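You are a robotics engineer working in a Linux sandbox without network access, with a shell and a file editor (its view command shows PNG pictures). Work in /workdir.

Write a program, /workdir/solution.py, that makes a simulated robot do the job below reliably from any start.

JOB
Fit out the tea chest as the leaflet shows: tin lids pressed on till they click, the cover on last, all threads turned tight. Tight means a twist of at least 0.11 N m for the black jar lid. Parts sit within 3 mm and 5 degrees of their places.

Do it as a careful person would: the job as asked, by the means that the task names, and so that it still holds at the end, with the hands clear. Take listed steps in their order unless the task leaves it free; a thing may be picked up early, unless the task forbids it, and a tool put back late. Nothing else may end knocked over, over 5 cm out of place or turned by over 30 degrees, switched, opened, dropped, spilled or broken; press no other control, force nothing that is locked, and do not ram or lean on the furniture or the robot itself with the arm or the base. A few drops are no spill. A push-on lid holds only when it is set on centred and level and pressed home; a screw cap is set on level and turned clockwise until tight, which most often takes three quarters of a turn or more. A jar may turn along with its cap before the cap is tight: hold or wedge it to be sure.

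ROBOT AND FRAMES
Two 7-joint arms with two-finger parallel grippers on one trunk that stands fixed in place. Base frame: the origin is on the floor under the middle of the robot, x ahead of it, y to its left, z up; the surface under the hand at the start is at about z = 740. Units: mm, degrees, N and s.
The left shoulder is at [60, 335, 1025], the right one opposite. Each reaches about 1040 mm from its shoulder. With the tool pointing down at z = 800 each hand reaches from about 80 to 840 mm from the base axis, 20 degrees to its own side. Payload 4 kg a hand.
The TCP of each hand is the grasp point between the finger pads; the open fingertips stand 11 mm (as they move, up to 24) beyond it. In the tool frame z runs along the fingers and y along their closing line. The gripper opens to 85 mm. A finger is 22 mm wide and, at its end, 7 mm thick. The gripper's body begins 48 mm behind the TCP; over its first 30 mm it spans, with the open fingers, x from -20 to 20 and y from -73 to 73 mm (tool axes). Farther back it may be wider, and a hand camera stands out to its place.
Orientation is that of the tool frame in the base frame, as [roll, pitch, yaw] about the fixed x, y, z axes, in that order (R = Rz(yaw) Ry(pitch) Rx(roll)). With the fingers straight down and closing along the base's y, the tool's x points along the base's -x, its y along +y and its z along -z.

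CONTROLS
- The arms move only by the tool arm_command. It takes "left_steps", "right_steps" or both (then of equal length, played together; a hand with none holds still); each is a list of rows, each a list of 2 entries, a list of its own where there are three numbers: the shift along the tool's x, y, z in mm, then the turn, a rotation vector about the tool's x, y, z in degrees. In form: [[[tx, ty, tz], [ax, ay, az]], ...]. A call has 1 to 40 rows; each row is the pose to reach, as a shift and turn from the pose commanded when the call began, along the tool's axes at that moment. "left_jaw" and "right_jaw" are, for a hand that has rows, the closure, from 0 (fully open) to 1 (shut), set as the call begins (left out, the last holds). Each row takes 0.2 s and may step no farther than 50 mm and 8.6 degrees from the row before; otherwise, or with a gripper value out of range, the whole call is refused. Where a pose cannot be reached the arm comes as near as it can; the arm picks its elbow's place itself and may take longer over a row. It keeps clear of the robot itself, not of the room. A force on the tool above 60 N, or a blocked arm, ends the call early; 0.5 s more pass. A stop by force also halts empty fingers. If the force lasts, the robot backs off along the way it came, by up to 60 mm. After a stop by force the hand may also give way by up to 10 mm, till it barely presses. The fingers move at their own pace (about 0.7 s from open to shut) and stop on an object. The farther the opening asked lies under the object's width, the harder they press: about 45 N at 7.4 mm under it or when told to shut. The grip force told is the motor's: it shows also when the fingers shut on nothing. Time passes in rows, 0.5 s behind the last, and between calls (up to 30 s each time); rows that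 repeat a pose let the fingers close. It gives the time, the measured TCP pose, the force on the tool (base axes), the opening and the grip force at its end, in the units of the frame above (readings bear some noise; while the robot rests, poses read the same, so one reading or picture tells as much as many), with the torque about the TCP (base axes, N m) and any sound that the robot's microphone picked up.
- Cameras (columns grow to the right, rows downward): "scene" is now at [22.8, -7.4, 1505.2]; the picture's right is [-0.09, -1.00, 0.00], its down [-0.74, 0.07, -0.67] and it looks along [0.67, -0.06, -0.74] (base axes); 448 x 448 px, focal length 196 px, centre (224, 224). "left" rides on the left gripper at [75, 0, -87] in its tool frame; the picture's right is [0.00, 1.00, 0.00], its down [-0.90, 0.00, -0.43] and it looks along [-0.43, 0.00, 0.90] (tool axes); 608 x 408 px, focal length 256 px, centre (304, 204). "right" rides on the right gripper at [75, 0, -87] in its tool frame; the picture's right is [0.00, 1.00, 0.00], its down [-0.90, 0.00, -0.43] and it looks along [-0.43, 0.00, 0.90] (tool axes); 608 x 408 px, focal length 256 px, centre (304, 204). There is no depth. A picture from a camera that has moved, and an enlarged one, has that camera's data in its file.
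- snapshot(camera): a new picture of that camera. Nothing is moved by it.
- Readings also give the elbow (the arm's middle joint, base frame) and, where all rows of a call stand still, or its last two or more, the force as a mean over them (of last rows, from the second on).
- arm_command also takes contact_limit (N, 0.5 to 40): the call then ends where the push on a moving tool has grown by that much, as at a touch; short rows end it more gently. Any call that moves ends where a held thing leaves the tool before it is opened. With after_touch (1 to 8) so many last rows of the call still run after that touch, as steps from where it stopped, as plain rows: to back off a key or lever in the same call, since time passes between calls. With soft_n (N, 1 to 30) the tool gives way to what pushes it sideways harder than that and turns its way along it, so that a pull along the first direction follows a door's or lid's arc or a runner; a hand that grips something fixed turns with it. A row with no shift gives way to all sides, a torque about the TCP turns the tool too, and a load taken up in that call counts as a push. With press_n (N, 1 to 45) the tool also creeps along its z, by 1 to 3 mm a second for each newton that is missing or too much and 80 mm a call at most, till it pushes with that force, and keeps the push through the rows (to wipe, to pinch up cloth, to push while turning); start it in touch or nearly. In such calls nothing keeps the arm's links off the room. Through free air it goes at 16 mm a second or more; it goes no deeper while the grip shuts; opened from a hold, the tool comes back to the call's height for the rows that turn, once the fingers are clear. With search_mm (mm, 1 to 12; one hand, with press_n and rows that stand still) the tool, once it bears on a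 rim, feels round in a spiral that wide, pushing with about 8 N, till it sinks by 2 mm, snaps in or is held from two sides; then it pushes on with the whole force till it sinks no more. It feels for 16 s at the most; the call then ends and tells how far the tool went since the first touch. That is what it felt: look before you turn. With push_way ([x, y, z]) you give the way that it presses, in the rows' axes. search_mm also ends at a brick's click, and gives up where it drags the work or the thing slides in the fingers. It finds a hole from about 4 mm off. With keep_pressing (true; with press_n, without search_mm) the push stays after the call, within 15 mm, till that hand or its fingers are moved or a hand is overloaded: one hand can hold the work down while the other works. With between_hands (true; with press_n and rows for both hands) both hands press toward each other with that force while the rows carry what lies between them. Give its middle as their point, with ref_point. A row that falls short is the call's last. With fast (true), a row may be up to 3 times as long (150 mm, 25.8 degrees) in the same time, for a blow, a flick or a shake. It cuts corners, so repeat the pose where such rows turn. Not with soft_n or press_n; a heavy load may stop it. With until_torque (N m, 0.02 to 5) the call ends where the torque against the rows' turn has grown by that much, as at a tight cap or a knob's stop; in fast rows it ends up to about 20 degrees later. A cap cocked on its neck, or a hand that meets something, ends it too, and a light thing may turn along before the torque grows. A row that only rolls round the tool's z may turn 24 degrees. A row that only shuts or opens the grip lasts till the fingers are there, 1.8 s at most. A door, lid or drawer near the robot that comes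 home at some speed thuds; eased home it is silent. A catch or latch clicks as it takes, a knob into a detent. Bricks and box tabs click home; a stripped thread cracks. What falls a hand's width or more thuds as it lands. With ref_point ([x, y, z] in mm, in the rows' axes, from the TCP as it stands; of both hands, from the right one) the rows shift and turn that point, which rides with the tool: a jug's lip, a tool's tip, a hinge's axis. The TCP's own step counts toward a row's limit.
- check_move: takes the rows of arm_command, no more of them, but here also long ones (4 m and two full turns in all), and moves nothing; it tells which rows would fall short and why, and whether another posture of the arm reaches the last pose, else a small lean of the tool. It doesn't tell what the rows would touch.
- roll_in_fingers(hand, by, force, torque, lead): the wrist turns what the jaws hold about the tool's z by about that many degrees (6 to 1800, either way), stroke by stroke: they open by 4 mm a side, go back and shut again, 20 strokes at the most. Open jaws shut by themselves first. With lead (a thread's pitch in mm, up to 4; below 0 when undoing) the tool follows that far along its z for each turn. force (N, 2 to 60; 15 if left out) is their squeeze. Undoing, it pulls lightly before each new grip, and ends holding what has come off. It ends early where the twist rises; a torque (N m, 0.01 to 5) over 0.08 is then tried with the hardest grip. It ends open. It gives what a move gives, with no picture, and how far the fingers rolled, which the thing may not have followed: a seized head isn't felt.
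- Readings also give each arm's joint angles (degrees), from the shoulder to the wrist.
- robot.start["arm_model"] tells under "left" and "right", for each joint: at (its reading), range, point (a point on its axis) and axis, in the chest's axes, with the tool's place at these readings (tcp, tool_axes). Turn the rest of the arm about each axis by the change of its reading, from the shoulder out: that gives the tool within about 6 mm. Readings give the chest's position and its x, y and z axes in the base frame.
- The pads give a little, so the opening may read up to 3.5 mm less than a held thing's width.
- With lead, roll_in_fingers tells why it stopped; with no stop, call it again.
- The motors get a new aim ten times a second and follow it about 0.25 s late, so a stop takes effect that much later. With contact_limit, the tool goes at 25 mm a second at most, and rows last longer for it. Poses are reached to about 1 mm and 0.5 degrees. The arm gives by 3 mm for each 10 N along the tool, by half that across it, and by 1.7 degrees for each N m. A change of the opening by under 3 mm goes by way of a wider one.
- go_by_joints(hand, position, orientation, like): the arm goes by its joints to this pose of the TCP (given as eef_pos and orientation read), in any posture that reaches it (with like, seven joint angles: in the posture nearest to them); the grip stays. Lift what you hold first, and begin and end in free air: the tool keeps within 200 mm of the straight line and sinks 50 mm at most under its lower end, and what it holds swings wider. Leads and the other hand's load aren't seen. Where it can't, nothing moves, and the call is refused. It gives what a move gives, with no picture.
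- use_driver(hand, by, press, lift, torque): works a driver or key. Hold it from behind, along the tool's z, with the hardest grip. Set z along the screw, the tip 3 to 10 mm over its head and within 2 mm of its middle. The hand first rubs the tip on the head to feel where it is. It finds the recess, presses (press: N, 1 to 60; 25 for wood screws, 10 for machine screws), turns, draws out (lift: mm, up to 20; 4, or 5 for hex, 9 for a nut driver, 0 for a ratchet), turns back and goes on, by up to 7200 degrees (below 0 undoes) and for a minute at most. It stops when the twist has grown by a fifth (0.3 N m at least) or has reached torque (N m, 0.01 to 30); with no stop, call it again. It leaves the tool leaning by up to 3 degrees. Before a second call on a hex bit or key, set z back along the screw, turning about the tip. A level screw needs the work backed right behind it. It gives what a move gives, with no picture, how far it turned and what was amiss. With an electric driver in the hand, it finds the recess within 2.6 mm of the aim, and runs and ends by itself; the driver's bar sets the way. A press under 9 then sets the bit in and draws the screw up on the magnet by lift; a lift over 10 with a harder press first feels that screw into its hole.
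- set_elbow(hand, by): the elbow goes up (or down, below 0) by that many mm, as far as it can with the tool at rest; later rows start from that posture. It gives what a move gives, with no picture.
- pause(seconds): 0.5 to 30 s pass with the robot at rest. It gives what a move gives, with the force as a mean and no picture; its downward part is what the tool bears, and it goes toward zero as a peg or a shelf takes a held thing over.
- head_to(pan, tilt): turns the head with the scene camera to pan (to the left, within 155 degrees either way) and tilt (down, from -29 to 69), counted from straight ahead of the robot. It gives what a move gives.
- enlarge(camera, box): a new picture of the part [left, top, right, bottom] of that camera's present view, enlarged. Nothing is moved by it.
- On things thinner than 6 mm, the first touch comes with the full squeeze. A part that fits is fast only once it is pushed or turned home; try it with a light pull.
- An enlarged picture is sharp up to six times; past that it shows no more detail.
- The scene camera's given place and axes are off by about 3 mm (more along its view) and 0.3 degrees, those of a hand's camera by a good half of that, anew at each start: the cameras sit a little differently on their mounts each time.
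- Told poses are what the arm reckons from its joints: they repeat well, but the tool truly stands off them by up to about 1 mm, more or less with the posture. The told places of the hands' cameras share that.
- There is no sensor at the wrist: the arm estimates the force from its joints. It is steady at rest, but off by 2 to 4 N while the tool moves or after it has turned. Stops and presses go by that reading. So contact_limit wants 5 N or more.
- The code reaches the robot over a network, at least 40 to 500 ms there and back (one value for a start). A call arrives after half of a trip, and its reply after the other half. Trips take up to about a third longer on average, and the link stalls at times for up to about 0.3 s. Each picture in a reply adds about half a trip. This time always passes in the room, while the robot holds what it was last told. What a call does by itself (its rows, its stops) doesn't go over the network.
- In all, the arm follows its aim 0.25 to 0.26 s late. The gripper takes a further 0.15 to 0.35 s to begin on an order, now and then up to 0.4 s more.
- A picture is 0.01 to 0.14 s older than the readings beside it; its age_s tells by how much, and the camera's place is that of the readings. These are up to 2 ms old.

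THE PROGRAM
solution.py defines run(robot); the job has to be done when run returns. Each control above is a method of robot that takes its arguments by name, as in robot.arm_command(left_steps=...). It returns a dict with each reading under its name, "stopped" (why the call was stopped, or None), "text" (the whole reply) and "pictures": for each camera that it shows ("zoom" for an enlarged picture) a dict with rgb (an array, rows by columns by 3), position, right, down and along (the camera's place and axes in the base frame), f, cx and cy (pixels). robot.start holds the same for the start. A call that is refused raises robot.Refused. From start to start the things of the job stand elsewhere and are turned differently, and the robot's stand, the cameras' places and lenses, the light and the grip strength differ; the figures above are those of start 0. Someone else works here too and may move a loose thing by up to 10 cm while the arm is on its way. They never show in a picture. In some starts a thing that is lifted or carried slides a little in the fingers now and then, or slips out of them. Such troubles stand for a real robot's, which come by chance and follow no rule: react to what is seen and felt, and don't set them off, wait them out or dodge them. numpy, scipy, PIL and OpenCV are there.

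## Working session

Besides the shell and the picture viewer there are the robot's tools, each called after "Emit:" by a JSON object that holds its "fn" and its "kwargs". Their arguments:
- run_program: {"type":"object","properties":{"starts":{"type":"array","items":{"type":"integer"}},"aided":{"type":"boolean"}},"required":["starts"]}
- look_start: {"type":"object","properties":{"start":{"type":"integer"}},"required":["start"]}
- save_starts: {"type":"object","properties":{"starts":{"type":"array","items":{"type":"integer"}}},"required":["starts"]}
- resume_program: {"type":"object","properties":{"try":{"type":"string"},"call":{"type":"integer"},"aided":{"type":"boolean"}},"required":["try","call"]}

Start 0 reads:
clock: 0.0
left_eef_pos: [516.1, 170.6, 1035.3]
left_orientation: [180.0, 0.0, 180.0]
left_force: [0.0, 0.0, 0.0]
left_torque: [0.0, 0.0, 0.0]
left_width: 85.3
left_finger_force: 0.0
left_joint angles: [-4.6, 29.9, -40.4, 75.9, 19.1, 81.0, 145.1]
left_elbow: [265.2, 353.0, 1392.1]
right_eef_pos: [454.5, -296.7, 1032.5]
right_orientation: [179.9, 0.0, -180.0]
right_force: [0.0, 0.0, 0.0]
right_torque: [0.0, 0.0, 0.0]
right_width: 85.3
right_finger_force: 0.1
right_joint angles: [-45.1, 38.5, -87.2, 92.5, 38.5, 86.3, 135.7]
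right_elbow: [232.9, -520.0, 1357.8]
chest position: [-0.1, 0.1, 1024.8]
chest axes: [[1.0, -0.0002, 0.0], [0.0002, 1.0, 0.0], [0.0, 0.0, 1.0]]
head pan, tilt: [-5.3, 47.6]
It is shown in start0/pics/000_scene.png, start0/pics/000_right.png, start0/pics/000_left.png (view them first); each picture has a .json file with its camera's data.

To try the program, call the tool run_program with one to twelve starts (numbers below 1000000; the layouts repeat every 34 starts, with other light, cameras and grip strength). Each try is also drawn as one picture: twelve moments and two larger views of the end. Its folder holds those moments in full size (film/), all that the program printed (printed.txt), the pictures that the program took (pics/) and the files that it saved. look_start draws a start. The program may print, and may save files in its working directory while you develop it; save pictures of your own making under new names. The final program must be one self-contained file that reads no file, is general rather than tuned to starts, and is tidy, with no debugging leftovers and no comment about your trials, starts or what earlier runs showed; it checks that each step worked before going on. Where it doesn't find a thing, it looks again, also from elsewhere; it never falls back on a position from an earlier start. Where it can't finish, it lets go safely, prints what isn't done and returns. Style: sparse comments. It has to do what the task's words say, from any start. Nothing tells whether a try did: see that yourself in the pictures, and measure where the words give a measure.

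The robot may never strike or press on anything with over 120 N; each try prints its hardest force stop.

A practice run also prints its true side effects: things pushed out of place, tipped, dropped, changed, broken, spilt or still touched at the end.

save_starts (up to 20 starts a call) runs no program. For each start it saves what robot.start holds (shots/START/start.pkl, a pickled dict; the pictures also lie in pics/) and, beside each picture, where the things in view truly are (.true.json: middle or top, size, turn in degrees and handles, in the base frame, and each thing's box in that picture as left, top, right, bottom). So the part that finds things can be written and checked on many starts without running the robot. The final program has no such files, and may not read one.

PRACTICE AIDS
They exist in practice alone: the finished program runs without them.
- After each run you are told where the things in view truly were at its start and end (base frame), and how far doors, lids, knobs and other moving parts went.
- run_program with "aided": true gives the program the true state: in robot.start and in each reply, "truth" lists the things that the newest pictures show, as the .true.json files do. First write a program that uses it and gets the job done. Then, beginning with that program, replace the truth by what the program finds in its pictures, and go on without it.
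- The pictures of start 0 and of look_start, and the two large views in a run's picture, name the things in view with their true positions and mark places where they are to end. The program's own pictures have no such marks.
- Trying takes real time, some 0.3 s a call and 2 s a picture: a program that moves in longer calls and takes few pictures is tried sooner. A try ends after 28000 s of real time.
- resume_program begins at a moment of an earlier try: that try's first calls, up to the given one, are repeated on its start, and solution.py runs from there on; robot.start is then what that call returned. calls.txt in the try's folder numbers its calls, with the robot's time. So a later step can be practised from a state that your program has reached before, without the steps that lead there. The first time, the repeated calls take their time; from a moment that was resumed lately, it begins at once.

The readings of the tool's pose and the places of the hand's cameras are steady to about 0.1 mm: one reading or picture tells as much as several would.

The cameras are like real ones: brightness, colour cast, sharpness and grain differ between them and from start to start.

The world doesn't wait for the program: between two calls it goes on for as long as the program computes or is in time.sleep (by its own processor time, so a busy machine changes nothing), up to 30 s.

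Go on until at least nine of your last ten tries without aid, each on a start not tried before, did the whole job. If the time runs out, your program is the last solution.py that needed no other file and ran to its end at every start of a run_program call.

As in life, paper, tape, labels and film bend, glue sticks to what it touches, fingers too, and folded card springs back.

```bash
cd /workdir; ls -laR . | head -50; cat start0/pics/*.json; nproc; free -g
```

```text
.:
total 16
drwxr-xr-x  4 agent agent 4096 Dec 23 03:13 .
drwxr-xr-x 22 root  root  4096 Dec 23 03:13 ..
drwxr-xr-x  2 agent agent 4096 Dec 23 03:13 pics
drwxr-xr-x  3 agent agent 4096 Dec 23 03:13 start0

./pics:
total 8
drwxr-xr-x 2 agent agent 4096 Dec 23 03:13 .
drwxr-xr-x 4 agent agent 4096 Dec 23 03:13 ..

./start0:
total 12
drwxr-xr-x 3 agent agent 4096 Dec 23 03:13 .
drwxr-xr-x 4 agent agent 4096 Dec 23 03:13 ..
drwxr-xr-x 2 agent agent 4096 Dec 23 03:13 pics

./start0/pics:
total 928
drwxr-xr-x 2 agent agent   4096 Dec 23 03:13 .
drwxr-xr-x 3 agent agent   4096 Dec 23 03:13 ..
-rw-r--r-- 1 agent agent    193 Jan  1  1970 000_left.json
-rw-r--r-- 1 agent agent 297759 Jan  1  1970 000_left.png
-rw-r--r-- 1 agent agent    192 Jan  1  1970 000_right.json
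-rw-r--r-- 1 agent agent 311143 Jan  1  1970 000_right.png
-rw-r--r-- 1 agent agent    194 Jan  1  1970 000_scene.json
-rw-r--r-- 1 agent agent 317539 Jan  1  1970 000_scene.png
{"position": [441.8, 170.8, 1122.5], "right": [-0.0013, 1.0, 0.0013], "down": [0.9025, 0.0006, 0.4305], "along": [0.4305, 0.0018, -0.9025], "f": 256.1, "cx": 304.0, "cy": 204.0, "age_s": 0.032}{"position": [379.7, -296.4, 1119.9], "right": [-0.0019, 1.0, 0.0021], "down": [0.9023, 0.0008, 0.431], "along": [0.431, 0.0027, -0.9023], "f": 256.1, "cx": 304.0, "cy": 204.0, "age_s": 0.046}{"position": [22.8, -7.4, 1505.2], "right": [-0.0927, -0.9957, 0.0], "down": [-0.7351, 0.0685, -0.6745], "along": [0.6716, -0.0626, -0.7383], "f": 196.2, "cx": 224.0, "cy": 224.0, "age_s": 0.04}2
               total        used        free      shared  buff/cache   available
Mem:               3           0           3           0           0           3
Swap:              0           0           0
```

View /workdir/start0/pics/000_scene.png

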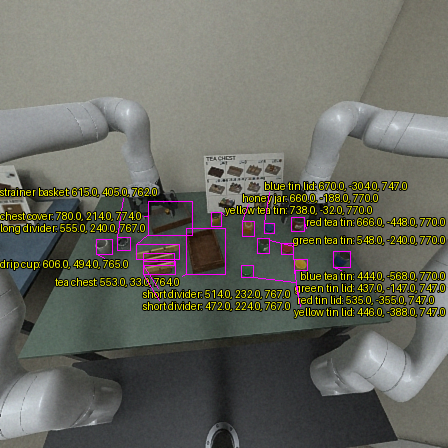

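View /workdir/start0/pics/000_right.png

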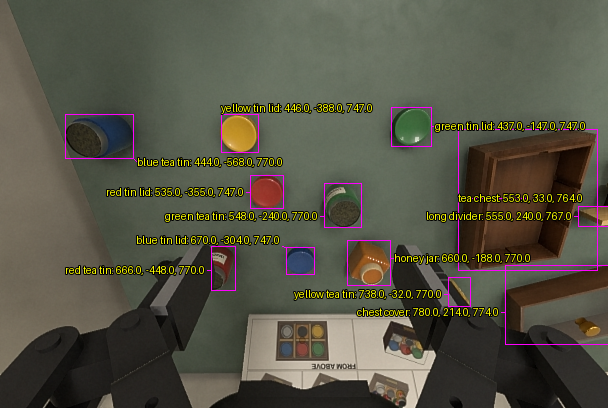

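View /workdir/start0/pics/000_left.png

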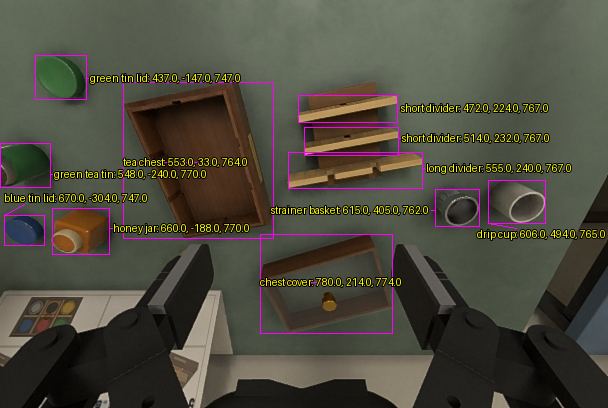

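Emit:
{"fn": "save_starts", "kwargs": {"starts": [0,1,2,3,4,5,6,7,8,9,10,11,12,13,14,15,16,17,18,19]}}

```text
shots/0: start.pkl, pics/000_scene.true.json, pics/000_right.true.json, pics/000_left.true.json
shots/1: start.pkl, pics/000_scene.true.json, pics/000_right.true.json, pics/000_left.true.json
shots/2: start.pkl, pics/000_scene.true.json, pics/000_right.true.json, pics/000_left.true.json
shots/3: start.pkl, pics/000_scene.true.json, pics/000_right.true.json, pics/000_left.true.json
shots/4: start.pkl, pics/000_scene.true.json, pics/000_right.true.json, pics/000_left.true.json
shots/5: start.pkl, pics/000_scene.true.json, pics/000_right.true.json, pics/000_left.true.json
shots/6: start.pkl, pics/000_scene.true.json, pics/000_right.true.json, pics/000_left.true.json
shots/7: start.pkl, pics/000_scene.true.json, pics/000_right.true.json, pics/000_left.true.json
shots/8: start.pkl, pics/000_scene.true.json, pics/000_right.true.json, pics/000_left.true.json
shots/9: start.pkl, pics/000_scene.true.json, pics/000_right.true.json, pics/000_left.true.json
shots/10: start.pkl, pics/000_scene.true.json, pics/000_right.true.json, pics/000_left.true.json
shots/11: start.pkl, pics/000_scene.true.json, pics/000_right.true.json, pics/000_left.true.json
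shots/12: start.pkl, pics/000_scene.true.json, pics/000_right.true.json, pics/000_left.true.json
shots/13: start.pkl, pics/000_scene.true.json, pics/000_right.true.json, pics/000_left.true.json
shots/14: start.pkl, pics/000_scene.true.json, pics/000_right.true.json, pics/000_left.true.json
shots/15: start.pkl, pics/000_scene.true.json, pics/000_right.true.json, pics/000_left.true.json
shots/16: start.pkl, pics/000_scene.true.json, pics/000_right.true.json, pics/000_left.true.json
shots/17: start.pkl, pics/000_scene.true.json, pics/000_right.true.json, pics/000_left.true.json
shots/18: start.pkl, pics/000_scene.true.json, pics/000_right.true.json, pics/000_left.true.json
shots/19: start.pkl, pics/000_scene.true.json, pics/000_right.true.json, pics/000_left.true.json
```

```bash
cd /workdir; cat > solution.py <<'E'
def run(robot):
    print(robot.start.keys())
    print(robot.start['text'])
    print(robot.start['arm_model'])
    print(robot.start.get('truth'))
    r=robot.enlarge(camera='scene', box=[200,140,290,230])
    print(r['text'])
    r=robot.enlarge(camera='scene', box=[200,150,250,200])
    r=robot.enlarge(camera='scene', box=[80,190,230,300])
    r=robot.enlarge(camera='scene', box=[200,190,360,300])
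    r=robot.enlarge(camera='left', box=[110,70,290,250])
    r=robot.enlarge(camera='left', box=[280,70,430,200])
    r=robot.enlarge(camera='left', box=[420,160,560,240])
    r=robot.enlarge(camera='left', box=[250,220,400,340])
    r=robot.enlarge(camera='right', box=[310,170,410,300])
    r=robot.enlarge(camera='right', box=[230,300,440,408])
E
```

```text
(no output)
```

Emit:
{"fn": "run_program", "kwargs": {"starts": [0], "aided": true}}

```text
start 0: the program ran to its end; ended at 4 s after 10 calls; force stops 0; side effects: none; picture: runs/002_start0/film.png
truly, at the start (base frame, mm): tea chest middle [553.0, 33.0, 764.0], turned -170.0 degrees; long divider middle [555.0, 240.0, 767.0], turned -79.0 degrees; short divider middle [514.0, 232.0, 767.0], turned -79.0 degrees; short divider middle [472.0, 224.0, 767.0], turned -79.0 degrees; green tea tin middle [548.0, -240.0, 770.0], turned -38.0 degrees; red tea tin middle [666.0, -448.0, 770.0], turned -82.0 degrees; blue tea tin middle [444.0, -568.0, 770.0], turned -2.0 degrees; yellow tea tin middle [738.0, -32.0, 770.0], turned 173.0 degrees; honey jar middle [660.0, -188.0, 770.0], turned 66.0 degrees; drip cup middle [606.0, 494.0, 765.0], turned -166.0 degrees; strainer basket middle [615.0, 405.0, 762.0], turned -80.0 degrees; chest cover middle [780.0, 214.0, 774.0], turned 110.0 degrees; green tin lid middle [437.0, -147.0, 747.0], turned -105.0 degrees; red tin lid middle [535.0, -355.0, 747.0], turned 54.0 degrees; blue tin lid middle [670.0, -304.0, 747.0], turned 28.0 degrees; yellow tin lid middle [446.0, -388.0, 747.0], turned -19.0 degrees
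truly, at the end (base frame, mm): tea chest middle [553.0, 33.0, 764.0], turned -170.0 degrees; long divider middle [555.0, 240.0, 767.0], turned -79.0 degrees; short divider middle [514.0, 232.0, 767.0], turned -79.0 degrees; short divider middle [472.0, 224.0, 767.0], turned -79.0 degrees; green tea tin middle [548.0, -240.0, 770.0], turned -38.0 degrees; red tea tin middle [666.0, -448.0, 770.0], turned -82.0 degrees; blue tea tin middle [444.0, -568.0, 770.0], turned -2.0 degrees; yellow tea tin middle [738.0, -32.0, 770.0], turned 173.0 degrees; honey jar middle [660.0, -188.0, 770.0], turned 66.0 degrees; drip cup middle [606.0, 494.0, 765.0], turned -166.0 degrees; strainer basket middle [615.0, 405.0, 762.0], turned -80.0 degrees; chest cover middle [780.0, 214.0, 774.0], turned 110.0 degrees; green tin lid middle [437.0, -147.0, 747.0], turned -105.0 degrees; red tin lid middle [535.0, -355.0, 747.0], turned 54.0 degrees; blue tin lid middle [670.0, -304.0, 747.0], turned 28.0 degrees; yellow tin lid middle [446.0, -388.0, 747.0], turned -19.0 degrees
es': [False, False, False, False, False, False, False], 'tcp': [454.6, -296.6, 7.6], 'tool_axes': [[-1.0, -0.0004, -0.0006], [-0.0004, 1.0, 0.001], [0.0006, 0.001, -1.0]]}}
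[{'name': 'tea chest', 'centre': [553.0, 33.0, 764.0], 'size': [202.0, 140.0, 48.0], 'yaw': -170.0, 'tilt': 0, 'foot_top_z': [740.0, 788.0]}, {'name': 'long divider', 'centre': [555.0, 240.0, 767.0], 'size': [184.0, 8.0, 38.0], 'yaw': -79.0, 'tilt': 0, 'foot_top_z': [748.0, 786.0]}, {'name': 'short divider', 'centre': [514.0, 232.0, 767.0], 'size': [122.0, 8.0, 38.0], 'yaw': -79.0, 'tilt': 0, 'foot_top_z': [748.0, 786.0]}, {'name': 'short divider', 'centre': [472.0, 224.0, 767.0], 'size': [122.0, 8.0, 38.0], 'yaw': -79.0, 'tilt': 0, 'foot_top_z': [748.0, 786.0]}, {'name': 'green tea tin', 'centre': [548.0, -240.0, 770.0], 'size': [50.0, 50.0, 61.0], 'yaw': -38.0, 'tilt': 0, 'foot_top_z': [740.0, 801.0]}, {'name': 'red tea tin', 'centre': [666.0, -448.0, 770.0], 'size': [50.0, 50.0, 61.0], 'yaw': -82.0, 'tilt': 0, 'foot_top_z': [740.0, 801.0]}, {'name': 'blue tea tin', 'centre': [444.0, -568.0, 770.0], 'size': [50.0, 50.0, 61.0], 'yaw': -2.0, 'tilt': 0, 'foot_top_z': [740.0, 801.0]}, {'name': 'yellow tea tin', 'centre': [738.0, -32.0, 770.0], 'size': [50.0, 50.0, 61.0], 'yaw': 173.0, 'tilt': 0, 'foot_top_z': [740.0, 801.0]}, {'name': 'honey jar', 'centre': [660.0, -188.0, 770.0], 'size': [50.0, 50.0, 61.0], 'yaw': 66.0, 'tilt': 0, 'foot_top_z': [740.0, 801.0]}, {'name': 'drip cup', 'centre': [606.0, 494.0, 765.0], 'size': [50.0, 50.0, 50.0], 'yaw': -166.0, 'tilt': 0, 'foot_top_z': [740.0, 790.0]}, {'name': 'strainer basket', 'centre': [615.0, 405.0, 762.0], 'size': [49.0, 49.0, 45.0], 'yaw': -80.0, 'tilt': 0, 'foot_top_z': [740.0, 785.0]}, {'name': 'chest cover', 'centre': [780.0, 214.0, 774.0], 'size': [202.0, 140.0, 69.0], 'yaw': 110.0, 'tilt': 0, 'foot_top_z': [740.0, 809.0]}, {'name': 'green tin lid', 'centre': [437.0, -147.0, 747.0], 'size': [51.0, 51.0, 15.0], 'yaw':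 -105.0, 'tilt': 0, 'foot_top_z': [740.0, 755.0]}, {'name': 'red tin lid', 'centre': [535.0, -355.0, 747.0], 'size': [51.0, 51.0, 15.0], 'yaw': 54.0, 'tilt': 0, 'foot_top_z': [740.0, 755.0]}, {'name': 'blue tin lid', 'centre': [670.0, -304.0, 747.0], 'size': [51.0, 51.0, 15.0], 'yaw': 28.0, 'tilt': 0, 'foot_top_z': [740.0, 755.0]}, {'name': 'yellow tin lid', 'centre': [446.0, -388.0, 747.0], 'size': [51.0, 51.0, 15.0], 'yaw': -19.0, 'tilt': 0, 'foot_top_z': [740.0, 755.0]}]
4.98 times; it has an f, cx and cy of its own
```

```bash
cd /workdir; ls -R runs | head -60; cat runs/002_start0/printed.txt | head -c 6000; cat runs/002_start0/calls.txt; cat shots/0/pics/000_scene.true.json; ls shots/0/pics
```

```text
runs:
002_start0

runs/002_start0:
calls.txt
film
film.png
pics
printed.txt
solution.py

runs/002_start0/film:
00_0s.png
01_0s.png
02_0s.png
03_0s.png
04_0s.png
05_0s.png
06_4s.png
07_4s.png
08_4s.png
09_4s.png
10_4s.png
11_4s.png

runs/002_start0/pics:
000_left.json
000_left.png
000_right.json
000_right.png
000_scene.json
000_scene.png
001_zoom.json
001_zoom.png
002_zoom.json
002_zoom.png
003_zoom.json
003_zoom.png
004_zoom.json
004_zoom.png
005_zoom.json
005_zoom.png
006_zoom.json
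006_zoom.png
007_zoom.json
007_zoom.png
008_zoom.json
008_zoom.png
009_zoom.json
009_zoom.png
010_zoom.json
010_zoom.png
dict_keys(['stopped', 'text', 'clock', 'left_eef_pos', 'left_orientation', 'left_force', 'left_torque', 'left_width', 'left_finger_force', 'left_joint angles', 'left_elbow', 'right_eef_pos', 'right_orientation', 'right_force', 'right_torque', 'right_width', 'right_finger_force', 'right_joint angles', 'right_elbow', 'chest position', 'chest axes', 'head pan, tilt', 'truth', 'pictures', 'arm_model'])
clock: 0.0
left_eef_pos: [516.1, 170.6, 1035.3]
left_orientation: [180.0, 0.0, 180.0]
left_force: [0.0, 0.0, 0.0]
left_torque: [0.0, 0.0, 0.0]
left_width: 85.3
left_finger_force: 0.0
left_joint angles: [-4.6, 29.9, -40.4, 75.9, 19.1, 81.0, 145.1]
left_elbow: [265.2, 353.0, 1392.1]
right_eef_pos: [454.5, -296.7, 1032.5]
right_orientation: [179.9, 0.0, -180.0]
right_force: [0.0, 0.0, 0.0]
right_torque: [0.0, 0.0, 0.0]
right_width: 85.3
right_finger_force: 0.1
right_joint angles: [-45.1, 38.5, -87.2, 92.5, 38.5, 86.3, 135.7]
right_elbow: [232.9, -520.0, 1357.8]
chest position: [-0.1, 0.1, 1024.8]
chest axes: [[1.0, -0.0002, 0.0], [0.0002, 1.0, 0.0], [0.0, 0.0, 1.0]]
head pan, tilt: [-5.3, 47.6]
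{'left': {'at': [-4.64, 29.86, -40.43, 75.89, 19.1, 81.01, 145.1], 'range': [[-175.0, 175.0], [-126.0, 126.0], [-175.0, 175.0], [2.0, 145.0], [-175.0, 175.0], [-117.0, 117.0], [-175.0, 175.0]], 'point': [[60.0, 330.0, -128.4], [59.6, 335.4, 0.0], [163.5, 350.2, 182.4], [264.7, 353.5, 366.9], [430.3, 230.6, 336.4], [516.0, 170.6, 319.9], [516.0, 170.5, 152.4]], 'axis': [[0.0, 0.0, -1.0], [-0.081, 0.9967, 0.0], [0.4963, 0.0403, 0.8672], [0.4989, 0.8042, -0.3229], [0.81, -0.5652, -0.1563], [0.5723, 0.82, 0.0003], [0.0001, 0.0003, -1.0]], 'slides': [False, False, False, False, False, False, False], 'tcp': [516.0, 170.5, 10.4], 'tool_axes': [[-1.0, 0.0001, -0.0001], [0.0001, 1.0, 0.0002], [0.0001, 0.0003, -1.0]]}, 'right': {'at': [-45.06, 38.52, -87.22, 92.46, 38.54, 86.28, 135.73], 'range': [[-175.0, 175.0], [-126.0, 126.0], [-175.0, 175.0], [2.0, 145.0], [-175.0, 175.0], [-117.0, 117.0], [-175.0, 175.0]], 'point': [[60.0, -330.0, -128.4], [56.2, -333.8, 0.0], [144.2, -431.0, 164.6], [233.5, -520.0, 333.2], [379.0, -371.0, 323.9], [454.6, -297.1, 317.1], [454.6, -296.8, 149.7]], 'axis': [[0.0, 0.0, 1.0], [0.7079, 0.7063, 0.0], [-0.4399, 0.4408, -0.7824], [-0.5177, 0.5874, 0.622], [-0.7143, -0.6969, 0.0637], [-0.6983, 0.7158, 0.0004], [-0.0006, -0.001, 1.0]], 'slides': [False, False, False, False, False, False, False], 'tcp': [454.6, -296.6, 7.6], 'tool_axes': [[-1.0, -0.0004, -0.0006], [-0.0004, 1.0, 0.001], [0.0006, 0.001, -1.0]]}}
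[{'name': 'tea chest', 'centre': [553.0, 33.0, 764.0], 'size': [202.0, 140.0, 48.0], 'yaw': -170.0, 'tilt': 0, 'foot_top_z': [740.0, 788.0]}, {'name': 'long divider', 'centre': [555.0, 240.0, 767.0], 'size': [184.0, 8.0, 38.0], 'yaw': -79.0, 'tilt': 0, 'foot_top_z': [748.0, 786.0]}, {'name': 'short divider', 'centre': [514.0, 232.0, 767.0], 'size': [122.0, 8.0, 38.0], 'yaw': -79.0, 'tilt': 0, 'foot_top_z': [748.0, 786.0]}, {'name': 'short divider', 'centre': [472.0, 224.0, 767.0], 'size': [122.0, 8.0, 38.0], 'yaw': -79.0, 'tilt': 0, 'foot_top_z': [748.0, 786.0]}, {'name': 'green tea tin', 'centre': [548.0, -240.0, 770.0], 'size': [50.0, 50.0, 61.0], 'yaw': -38.0, 'tilt': 0, 'foot_top_z': [740.0, 801.0]}, {'name': 'red tea tin', 'centre': [666.0, -448.0, 770.0], 'size': [50.0, 50.0, 61.0], 'yaw': -82.0, 'tilt': 0, 'foot_top_z': [740.0, 801.0]}, {'name': 'blue tea tin', 'centre': [444.0, -568.0, 770.0], 'size': [50.0, 50.0, 61.0], 'yaw': -2.0, 'tilt': 0, 'foot_top_z': [740.0, 801.0]}, {'name': 'yellow tea tin', 'centre': [738.0, -32.0, 770.0], 'size': [50.0, 50.0, 61.0], 'yaw': 173.0, 'tilt': 0, 'foot_top_z': [740.0, 801.0]}, {'name': 'honey jar', 'centre': [660.0, -188.0, 770.0], 'size': [50.0, 50.0, 61.0], 'yaw': 66.0, 'tilt': 0, 'foot_top_z': [740.0, 801.0]}, {'name': 'drip cup', 'centre': [606.0, 494.0, 765.0], 'size': [50.0, 50.0, 50.0], 'yaw': -166.0, 'tilt': 0, 'foot_top_z': [740.0, 790.0]}, {'name': 'strainer basket', 'centre': [615.0, 405.0, 762.0], 'size': [49.0, 49.0, 45.0], 'yaw': -80.0, 'tilt': 0, 'foot_top_z': [740.0, 785.0]}, {'name': 'chest cover', 'centre': [780.0, 214.0, 774.0], 'size': [202.0, 140.0, 69.0], 'yaw': 110.0, 'tilt': 0, 'foot_top_z': [740.0, 809.0]}, {'name': 'green tin lid', 'centre': [437.0, -147.0, 747.0], 'size': [51.0, 51.0, 15.0], 'yaw':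 -105.0, 'tilt': 0, 'foot_top_z': [740.0, 755.0]}, {'name': 'red tin lid', 'centre': [535.0, -355.0, 747.0], 'size': [51.0, 51.0, 15.0], 'yaw': 54.0, 'tilt': 0, 'foot_top_z': [740.0, 755.0]}, {'name': 'blue tin lid', 'centre': [670.0, -304.0, 747.0], 'size': [51.0, 51.0, 15.0], 'yaw': 28.0, 'tilt': 0, 'foot_top_z': [740.0, 755.0]}, {'name': 'yellow tin lid', 'centre': [446.0, -388.0, 747.0], 'size': [51.0, 51.0, 15.0], 'yaw': -19.0, 'tilt': 0, 'foot_top_z': [740.0, 755.0]}]
4.98 times; it has an f, cx and cy of its own
1 0.2 s enlarge
2 0.6 s enlarge
3 1.0 s enlarge
4 1.4 s enlarge
5 1.9 s enlarge
6 2.3 s enlarge
7 2.7 s enlarge
8 3.2 s enlarge
9 3.6 s enlarge
10 4.0 s enlarge
{"time_s": 0.0, "things": [{"name": "tea chest", "centre": [553.0, 33.0, 764.0], "size": [202.0, 140.0, 48.0], "yaw": -170.0, "tilt": 0, "foot_top_z": [740.0, 788.0], "box": [186, 228, 225, 274]}, {"name": "long divider", "centre": [555.0, 240.0, 767.0], "size": [184.0, 8.0, 38.0], "yaw": -79.0, "tilt": 0, "foot_top_z": [748.0, 786.0], "box": [136, 244, 179, 259]}, {"name": "short divider", "centre": [514.0, 232.0, 767.0], "size": [122.0, 8.0, 38.0], "yaw": -79.0, "tilt": 0, "foot_top_z": [748.0, 786.0], "box": [143, 253, 174, 265]}, {"name": "short divider", "centre": [472.0, 224.0, 767.0], "size": [122.0, 8.0, 38.0], "yaw": -79.0, "tilt": 0, "foot_top_z": [748.0, 786.0], "box": [143, 261, 175, 274]}, {"name": "green tea tin", "centre": [548.0, -240.0, 770.0], "size": [50.0, 50.0, 61.0], "yaw": -38.0, "tilt": 0, "foot_top_z": [740.0, 801.0], "box": [257, 238, 269, 253]}, {"name": "red tea tin", "centre": [666.0, -448.0, 770.0], "size": [50.0, 50.0, 61.0], "yaw": -82.0, "tilt": 0, "foot_top_z": [740.0, 801.0], "box": [291, 217, 304, 231]}, {"name": "blue tea tin", "centre": [444.0, -568.0, 770.0],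 "size": [50.0, 50.0, 61.0], "yaw": -2.0, "tilt": 0, "foot_top_z": [740.0, 801.0], "box": [333, 251, 350, 267]}, {"name": "yellow tea tin", "centre": [738.0, -32.0, 770.0], "size": [50.0, 50.0, 61.0], "yaw": 173.0, "tilt": 0, "foot_top_z": [740.0, 801.0], "box": [211, 212, 221, 226]}, {"name": "honey jar", "centre": [660.0, -188.0, 770.0], "size": [50.0, 50.0, 61.0], "yaw": 66.0, "tilt": 0, "foot_top_z": [740.0, 801.0], "box": [242, 221, 254, 236]}, {"name": "drip cup", "centre": [606.0, 494.0, 765.0], "size": [50.0, 50.0, 50.0], "yaw": -166.0, "tilt": 0, "foot_top_z": [740.0, 790.0], "box": [96, 239, 112, 254]}, {"name": "strainer basket", "centre": [615.0, 405.0, 762.0], "size": [49.0, 49.0, 45.0], "yaw": -80.0, "tilt": 0, "foot_top_z": [740.0, 785.0], "box": [117, 237, 130, 250]}, {"name": "chest cover", "centre": [780.0, 214.0, 774.0], "size": [202.0, 140.0, 69.0], "yaw": 110.0, "tilt": 0, "foot_top_z": [740.0, 809.0], "box": [148, 201, 192, 235]}, {"name": "green tin lid", "centre": [437.0, -147.0, 747.0], "size": [51.0, 51.0, 15.0], "yaw": -105.0, "tilt": 0, "foot_top_z": [740.0, 755.0], "box": [241, 265, 253, 277]}, {"name": "red tin lid", "centre": [535.0, -355.0, 747.0], "size": [51.0, 51.0, 15.0], "yaw": 54.0, "tilt": 0, "foot_top_z": [740.0, 755.0], "box": [281, 243, 293, 254]}, {"name": "blue tin lid", "centre": [670.0, -304.0, 747.0], "size": [51.0, 51.0, 15.0], "yaw": 28.0, "tilt": 0, "foot_top_z": [740.0, 755.0], "box": [264, 223, 274, 233]}, {"name": "yellow tin lid", "centre": [446.0, -388.0, 747.0], "size": [51.0, 51.0, 15.0], "yaw": -19.0, "tilt": 0, "foot_top_z": [740.0, 755.0], "box": [294, 259, 307, 270]}]}000_left.json
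000_left.png
000_left.true.json
000_right.json
000_right.png
000_right.true.json
000_scene.json
000_scene.png
000_scene.true.json
```

View /workdir/runs/002_start0/pics/001_zoom.png

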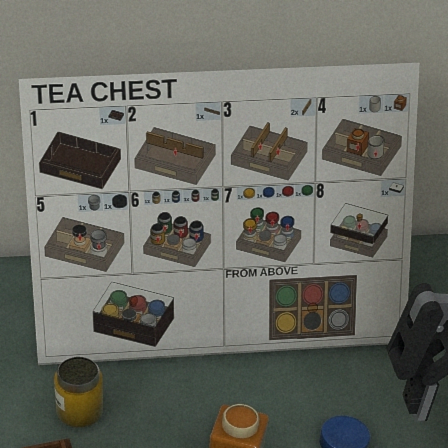

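View /workdir/runs/002_start0/pics/003_zoom.png

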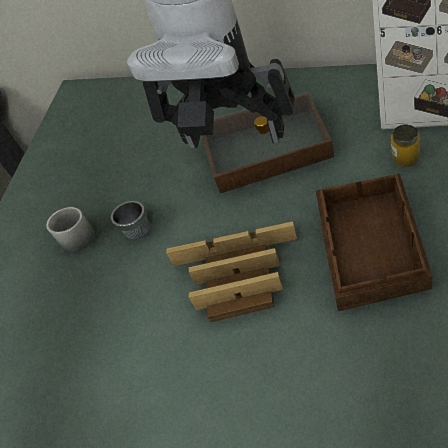

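View /workdir/runs/002_start0/pics/004_zoom.png

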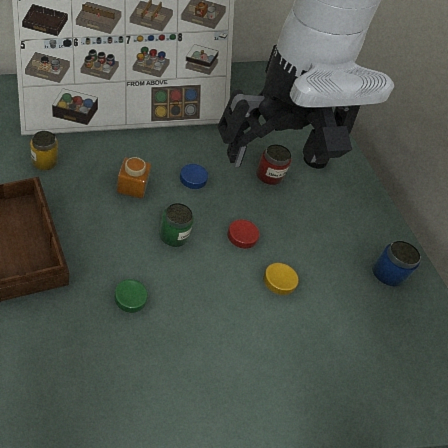

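View /workdir/runs/002_start0/pics/005_zoom.png

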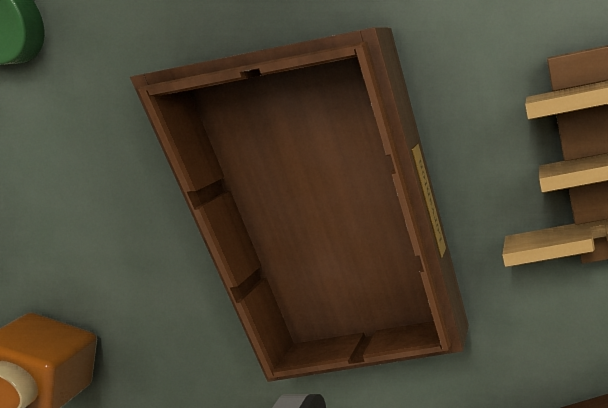

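View /workdir/runs/002_start0/film.png

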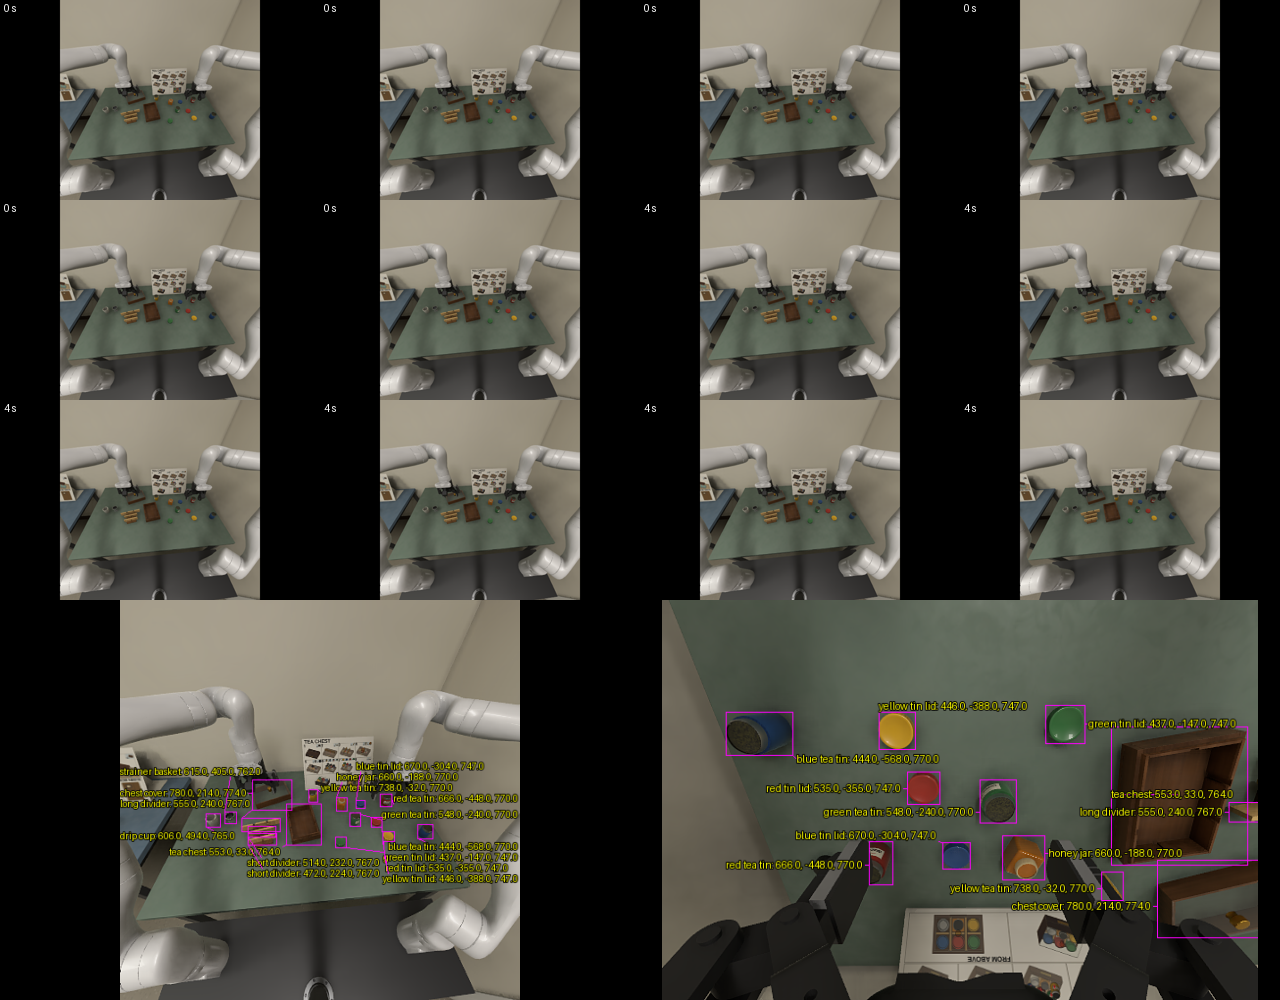

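```bash
cd /workdir; mkdir -p tmp; cat > tmp/s.py <<'E'
import json,pickle,numpy as np
from PIL import Image
for s in range(20):
    d={}
    for c in ['scene','left','right']:
        for t in json.load(open(f'shots/{s}/pics/000_{c}.true.json'))['things']:
            d[(t['name'],tuple(t['centre']))]=t
    st=pickle.load(open(f'shots/{s}/start.pkl','rb'))
    print(s,st['left_eef_pos'],st['right_eef_pos'],st['chest position'],st['head pan, tilt'],len(d))
    print('   ','; '.join(f"{k[0].replace(' tea','').replace(' tin lid','L').replace(' tin','T')} {int(k[1][0])},{int(k[1][1])},{int(t['yaw'])}" for k,t in sorted(d.items())))
    if s<20: print('   ',set((tuple(t['size']),t['foot_top_z'][0]) for t in d.values()) if s<4 else '')
W=Image.new('RGB',(5*400,4*260))
for s in range(20):
    im=Image.fromarray(pickle.load(open(f'shots/{s}/start.pkl','rb'))['pictures']['scene']['rgb']).crop((24,100,424,360))
    W.paste(im,((s%5)*400,(s//5)*260))
W.save('tmp/all.png')
E
python3 tmp/s.py; python3 -V; pip list 2>/dev/null | head -50; which gcc g++ clang
```

```text
0 [516.1, 170.6, 1035.3] [454.5, -296.7, 1032.5] [-0.1, 0.1, 1024.8] [-5.3, 47.6] 16
    blueT 444,-568,-2; blueL 670,-304,28; chest cover 780,214,110; drip cup 606,494,-166; greenT 548,-240,-38; greenL 437,-147,-105; honey jar 660,-188,66; long divider 555,240,-79; redT 666,-448,-82; redL 535,-355,54; short divider 472,224,-79; short divider 514,232,-79; strainer basket 615,405,-80; tea chest 553,33,-170; yellowT 738,-32,173; yellowL 446,-388,-19
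    {((184.0, 8.0, 38.0), 748.0), ((122.0, 8.0, 38.0), 748.0), ((49.0, 49.0, 45.0), 740.0), ((50.0, 50.0, 50.0), 740.0), ((202.0, 140.0, 69.0), 740.0), ((50.0, 50.0, 61.0), 740.0), ((202.0, 140.0, 48.0), 740.0), ((51.0, 51.0, 15.0), 740.0)}
1 [542.8, 20.9, 1088.0] [432.1, -454.3, 1071.6] [0.1, -0.1, 1024.8] [-9.9, 46.5] 16
    blueT 460,-467,-86; blueL 698,-567,74; chest cover 797,77,161; drip cup 824,270,135; greenT 652,-250,160; greenL 545,-527,-49; honey jar 463,-231,82; long divider 576,155,-84; redT 714,-353,-173; redL 515,-347,148; short divider 493,146,-84; short divider 535,151,-84; strainer basket 624,365,-70; tea chest 571,-76,-94; yellowT 729,-137,-174; yellowL 576,-671,51
    {((184.0, 8.0, 38.0), 748.0), ((122.0, 8.0, 38.0), 748.0), ((49.0, 49.0, 45.0), 740.0), ((50.0, 50.0, 50.0), 740.0), ((202.0, 140.0, 69.0), 740.0), ((50.0, 50.0, 61.0), 740.0), ((202.0, 140.0, 48.0), 740.0), ((51.0, 51.0, 15.0), 740.0)}
2 [494.1, 225.7, 1029.6] [437.1, -143.0, 1090.3] [-0.0, -0.0, 1025.0] [-0.2, 51.3] 16
    blueT 513,-65,-44; blueL 725,-110,1; chest cover 953,263,99; drip cup 622,429,-118; greenT 852,54,31; greenL 625,-388,78; honey jar 797,-233,157; long divider 791,282,-118; redT 535,48,4; redL 484,-454,158; short divider 717,321,-118; short divider 754,302,-118; strainer basket 741,522,73; tea chest 717,47,-90; yellowT 649,-128,-37; yellowL 522,-160,-106
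    {((184.0, 8.0, 38.0), 748.0), ((122.0, 8.0, 38.0), 748.0), ((49.0, 49.0, 45.0), 740.0), ((50.0, 50.0, 50.0), 740.0), ((202.0, 140.0, 69.0), 740.0), ((50.0, 50.0, 61.0), 740.0), ((202.0, 140.0, 48.0), 740.0), ((51.0, 51.0, 15.0), 740.0)}
3 [492.9, 229.4, 1017.9] [413.1, -202.5, 1093.8] [0.0, -0.2, 1024.8] [1.0, 46.3] 16
    black jar lid 749,-95,-39; blueT 852,-100,-54; blueL 530,-339,94; chest cover 910,382,143; drip cup 623,495,83; greenT 834,21,46; greenL 527,-238,55; honey jar 525,-133,10; long divider 727,276,-102; redT 559,42,-12; redL 731,-401,-131; short divider 645,294,-102; short divider 686,285,-102; strainer basket 731,430,-125; tea chest 696,61,-93; yellowT 631,-166,-127
    {((184.0, 8.0, 38.0), 748.0), ((122.0, 8.0, 38.0), 748.0), ((49.0, 49.0, 45.0), 740.0), ((50.0, 50.0, 50.0), 740.0), ((202.0, 140.0, 69.0), 740.0), ((50.0, 50.0, 61.0), 740.0), ((202.0, 140.0, 48.0), 740.0), ((51.0, 51.0, 15.0), 740.0), ((44.0, 44.0, 14.0), 740.0)}
4 [423.5, 180.4, 1065.5] [424.2, -176.9, 1080.4] [-0.1, -0.0, 1024.8] [-1.0, 54.4] 16
    blueT 785,-250,-112; blueL 673,-241,154; chest cover 904,188,-23; drip cup 610,468,92; greenT 514,-273,50; greenL 645,-400,43; honey jar 464,-179,143; long divider 577,291,-111; redT 710,-83,165; redL 693,-165,0; short divider 499,321,-111; short divider 538,306,-111; strainer basket 700,329,-63; tea chest 572,83,-88; yellowT 588,-149,116; yellowL 544,-488,-176
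    
5 [432.6, 154.8, 1078.2] [471.1, -271.4, 1091.4] [-0.0, -0.2, 1024.8] [-3.4, 55.4] 16
    blueT 577,-202,-73; blueL 778,-493,148; chest cover 812,265,54; drip cup 617,455,-122; greenT 405,-287,-91; greenL 378,-167,136; honey jar 776,67,43; long divider 637,257,-67; redT 445,-78,69; redL 631,-415,-112; short divider 560,225,-67; short divider 598,241,-67; strainer basket 509,425,-162; tea chest 600,1,-88; yellowT 428,51,117; yellowL 645,-517,120
    
6 [441.0, 131.3, 1047.3] [478.6, -258.7, 1053.7] [-0.1, -0.0, 1024.9] [-2.2, 59.7] 16
    blueT 706,-306,81; blueL 750,-214,10; chest cover 869,123,59; drip cup 624,437,51; greenT 480,-354,135; greenL 595,-521,-100; honey jar 689,-433,5; long divider 612,219,-52; redT 631,-214,127; redL 369,-364,-61; short divider 545,167,-52; short divider 578,193,-52; strainer basket 825,302,103; tea chest 593,-12,-15; yellowT 460,-155,-19; yellowL 820,-536,-5
    
7 [512.2, 182.2, 1012.4] [483.7, -246.9, 1051.9] [0.0, 0.1, 1024.8] [-9.7, 47.3] 16
    blueT 662,-419,140; blueL 468,-263,49; chest cover 796,224,17; drip cup 487,149,15; greenT 558,-213,83; greenL 502,21,98; honey jar 630,-299,37; long divider 616,301,-76; redT 504,-349,-162; redL 582,-403,89; short divider 534,280,-76; short divider 575,291,-76; strainer basket 732,377,42; tea chest 652,-54,179; yellowT 690,-206,-179; yellowL 472,-522,52
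    
8 [477.7, 259.1, 1053.1] [496.1, -222.7, 992.8] [0.0, -0.0, 1024.8] [-0.8, 56.2] 16
    blueT 784,-37,142; blueL 678,-497,-117; chest cover 887,199,170; drip cup 460,267,-86; greenT 775,-318,-83; greenL 555,-278,-71; honey jar 708,-120,-92; long divider 719,333,-96; redT 428,-254,-26; redL 436,-85,134; short divider 635,342,-96; short divider 677,337,-96; strainer basket 652,468,71; tea chest 652,88,91; yellowT 481,33,160; yellowL 572,-421,-71
    
9 [509.3, 189.7, 1040.3] [488.5, -239.3, 1072.0] [-0.1, 0.0, 1024.9] [1.9, 42.4] 16
    blueT 514,-354,-147; blueL 487,-223,179; chest cover 931,150,-87; drip cup 579,450,3; greenT 776,-212,-90; greenL 649,-337,-150; honey jar 806,16,-152; long divider 644,253,-73; redT 786,-340,10; redL 608,-458,-164; short divider 564,229,-73; short divider 604,241,-73; strainer basket 871,364,-167; tea chest 658,16,-88; yellowT 541,-100,-3; yellowL 711,-458,70
    
10 [548.5, 304.5, 989.5] [439.2, -136.6, 1052.2] [0.1, -0.0, 1024.7] [-3.3, 45.2] 16
    blueT 452,-18,-164; blueL 712,-130,71; chest cover 858,210,-148; drip cup 743,448,86; greenT 591,-336,72; greenL 421,-199,-29; honey jar 749,-38,-90; long divider 643,288,-112; redT 477,127,123; redL 699,-435,-10; short divider 565,319,-112; short divider 604,304,-112; strainer basket 466,248,80; tea chest 626,31,-96; yellowT 552,-177,76; yellowL 549,-496,-38
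    
11 [533.3, 104.3, 1011.9] [487.5, -393.7, 1056.1] [0.2, -0.0, 1024.8] [-9.3, 56.1] 16
    blueT 430,-562,-14; blueL 739,-374,145; chest cover 820,242,-36; drip cup 454,357,-66; greenT 485,-38,78; greenL 496,-443,101; honey jar 537,-207,85; long divider 579,208,-110; redT 586,-314,-172; redL 385,-356,60; short divider 500,237,-110; short divider 540,222,-110; strainer basket 749,437,-7; tea chest 651,6,18; yellowT 674,-154,98; yellowL 639,-433,2
    
12 [436.4, 144.4, 1052.4] [538.9, -396.1, 1014.2] [-0.0, -0.0, 1025.0] [-8.5, 53.6] 16
    blueT 622,-406,121; blueL 759,-523,-47; chest cover 871,249,-84; drip cup 556,295,63; greenT 668,-259,-61; greenL 529,-227,82; honey jar 701,-171,-144; long divider 724,184,-114; redT 512,-137,-1; redL 488,-458,-168; short divider 648,218,-114; short divider 686,201,-114; strainer basket 555,149,-31; tea chest 561,5,-3; yellowT 738,-50,-137; yellowL 604,-545,154
    
13 [441.6, 127.7, 1040.3] [491.0, -234.0, 1048.2] [0.0, 0.1, 1024.9] [4.5, 54.0] 16
    blueT 695,-409,5; blueL 468,-412,119; chest cover 814,297,127; drip cup 396,318,-171; greenT 650,-131,14; greenL 587,-452,0; honey jar 729,-109,-76; long divider 622,331,-98; redT 572,-128,167; redL 676,-230,164; short divider 539,343,-98; short divider 581,337,-98; strainer basket 506,501,146; tea chest 498,64,45; yellowT 749,56,77; yellowL 512,-305,-169
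    
14 [495.1, 225.4, 1049.7] [501.1, -211.1, 1046.9] [-0.0, -0.0, 1024.8] [3.6, 48.1] 16
    blueT 488,-269,-119; blueL 544,-106,47; chest cover 855,228,-18; drip cup 534,379,141; greenT 753,57,115; greenL 420,-372,83; honey jar 671,-63,106; long divider 694,328,-94; redT 782,-283,-20; redL 588,-354,-132; short divider 610,334,-94; short divider 652,331,-94; strainer basket 637,550,-20; tea chest 572,86,-18; yellowT 677,-259,-68; yellowL 568,-474,108
    
15 [460.3, 289.4, 1081.7] [498.1, -217.3, 1002.6] [0.1, -0.1, 1024.8] [-2.3, 55.4] 16
    blueT 680,-253,-90; blueL 734,-364,45; chest cover 817,235,-148; drip cup 800,415,114; greenT 483,-395,145; greenL 426,-77,139; honey jar 745,16,8; long divider 627,343,-94; redT 690,-183,-103; redL 574,-361,-110; short divider 544,349,-94; short divider 585,346,-94; strainer basket 521,216,167; tea chest 567,58,-176; yellowT 609,-75,-25; yellowL 546,-197,-121
    
16 [481.4, 251.5, 1048.6] [502.8, -208.0, 1029.6] [-0.0, 0.1, 1024.9] [-0.3, 52.4] 16
    blueT 775,-259,-37; blueL 423,-266,-1; chest cover 860,287,-122; drip cup 551,432,-95; greenT 534,-397,63; greenL 675,-383,26; honey jar 768,-8,131; long divider 689,282,-93; redT 684,-122,120; redL 731,-527,62; short divider 605,287,-93; short divider 647,285,-93; strainer basket 427,182,-67; tea chest 585,48,-6; yellowT 637,-288,-161; yellowL 514,-105,-38
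    
17 [443.7, 119.2, 1077.9] [501.6, -209.1, 1043.7] [-0.0, -0.0, 1024.7] [-2.2, 54.0] 16
    blueT 446,-303,-122; blueL 754,-335,112; chest cover 865,264,130; drip cup 695,494,-150; greenT 615,-117,-1; greenL 589,-316,27; honey jar 744,-84,-132; long divider 670,267,-60; redT 402,33,120; redL 673,-341,-11; short divider 597,224,-60; short divider 634,246,-60; strainer basket 395,151,71; tea chest 605,48,88; yellowT 519,-180,-29; yellowL 419,-468,107
    
18 [490.9, 232.7, 1070.6] [516.2, -169.9, 1018.0] [0.1, -0.1, 1024.9] [4.2, 57.6] 16
    blueT 654,-186,61; blueL 478,-246,-81; chest cover 865,187,2; drip cup 530,451,-73; greenT 428,-367,-123; greenL 612,-293,142; honey jar 438,-83,-94; long divider 620,235,-89; redT 701,-72,-96; redL 604,-393,-109; short divider 536,234,-89; short divider 578,234,-89; strainer basket 689,353,21; tea chest 584,45,2; yellowT 748,7,-56; yellowL 709,-264,95
    
19 [509.9, 186.6, 1033.7] [416.2, -195.6, 1096.7] [0.1, -0.0, 1025.0] [-1.3, 51.8] 16
    black jar lid 556,-229,71; blueT 386,-195,-131; blueL 419,-332,-74; chest cover 845,149,-2; drip cup 905,406,65; greenT 648,-219,-169; greenL 645,-578,111; honey jar 787,-45,-41; long divider 678,285,-90; redT 511,60,177; short divider 594,284,-90; short divider 636,284,-90; strainer basket 495,444,81; tea chest 651,-13,-88; yellowT 615,-312,-96; yellowL 726,-367,65
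    
Python 3.13.15which: no gcc in (/usr/local/sbin:/usr/local/bin:/usr/sbin:/usr/bin:/sbin:/bin)
which: no g++ in (/usr/local/sbin:/usr/local/bin:/usr/sbin:/usr/bin:/sbin:/bin)
which: no clang in (/usr/local/sbin:/usr/local/bin:/usr/sbin:/usr/bin:/sbin:/bin)
```

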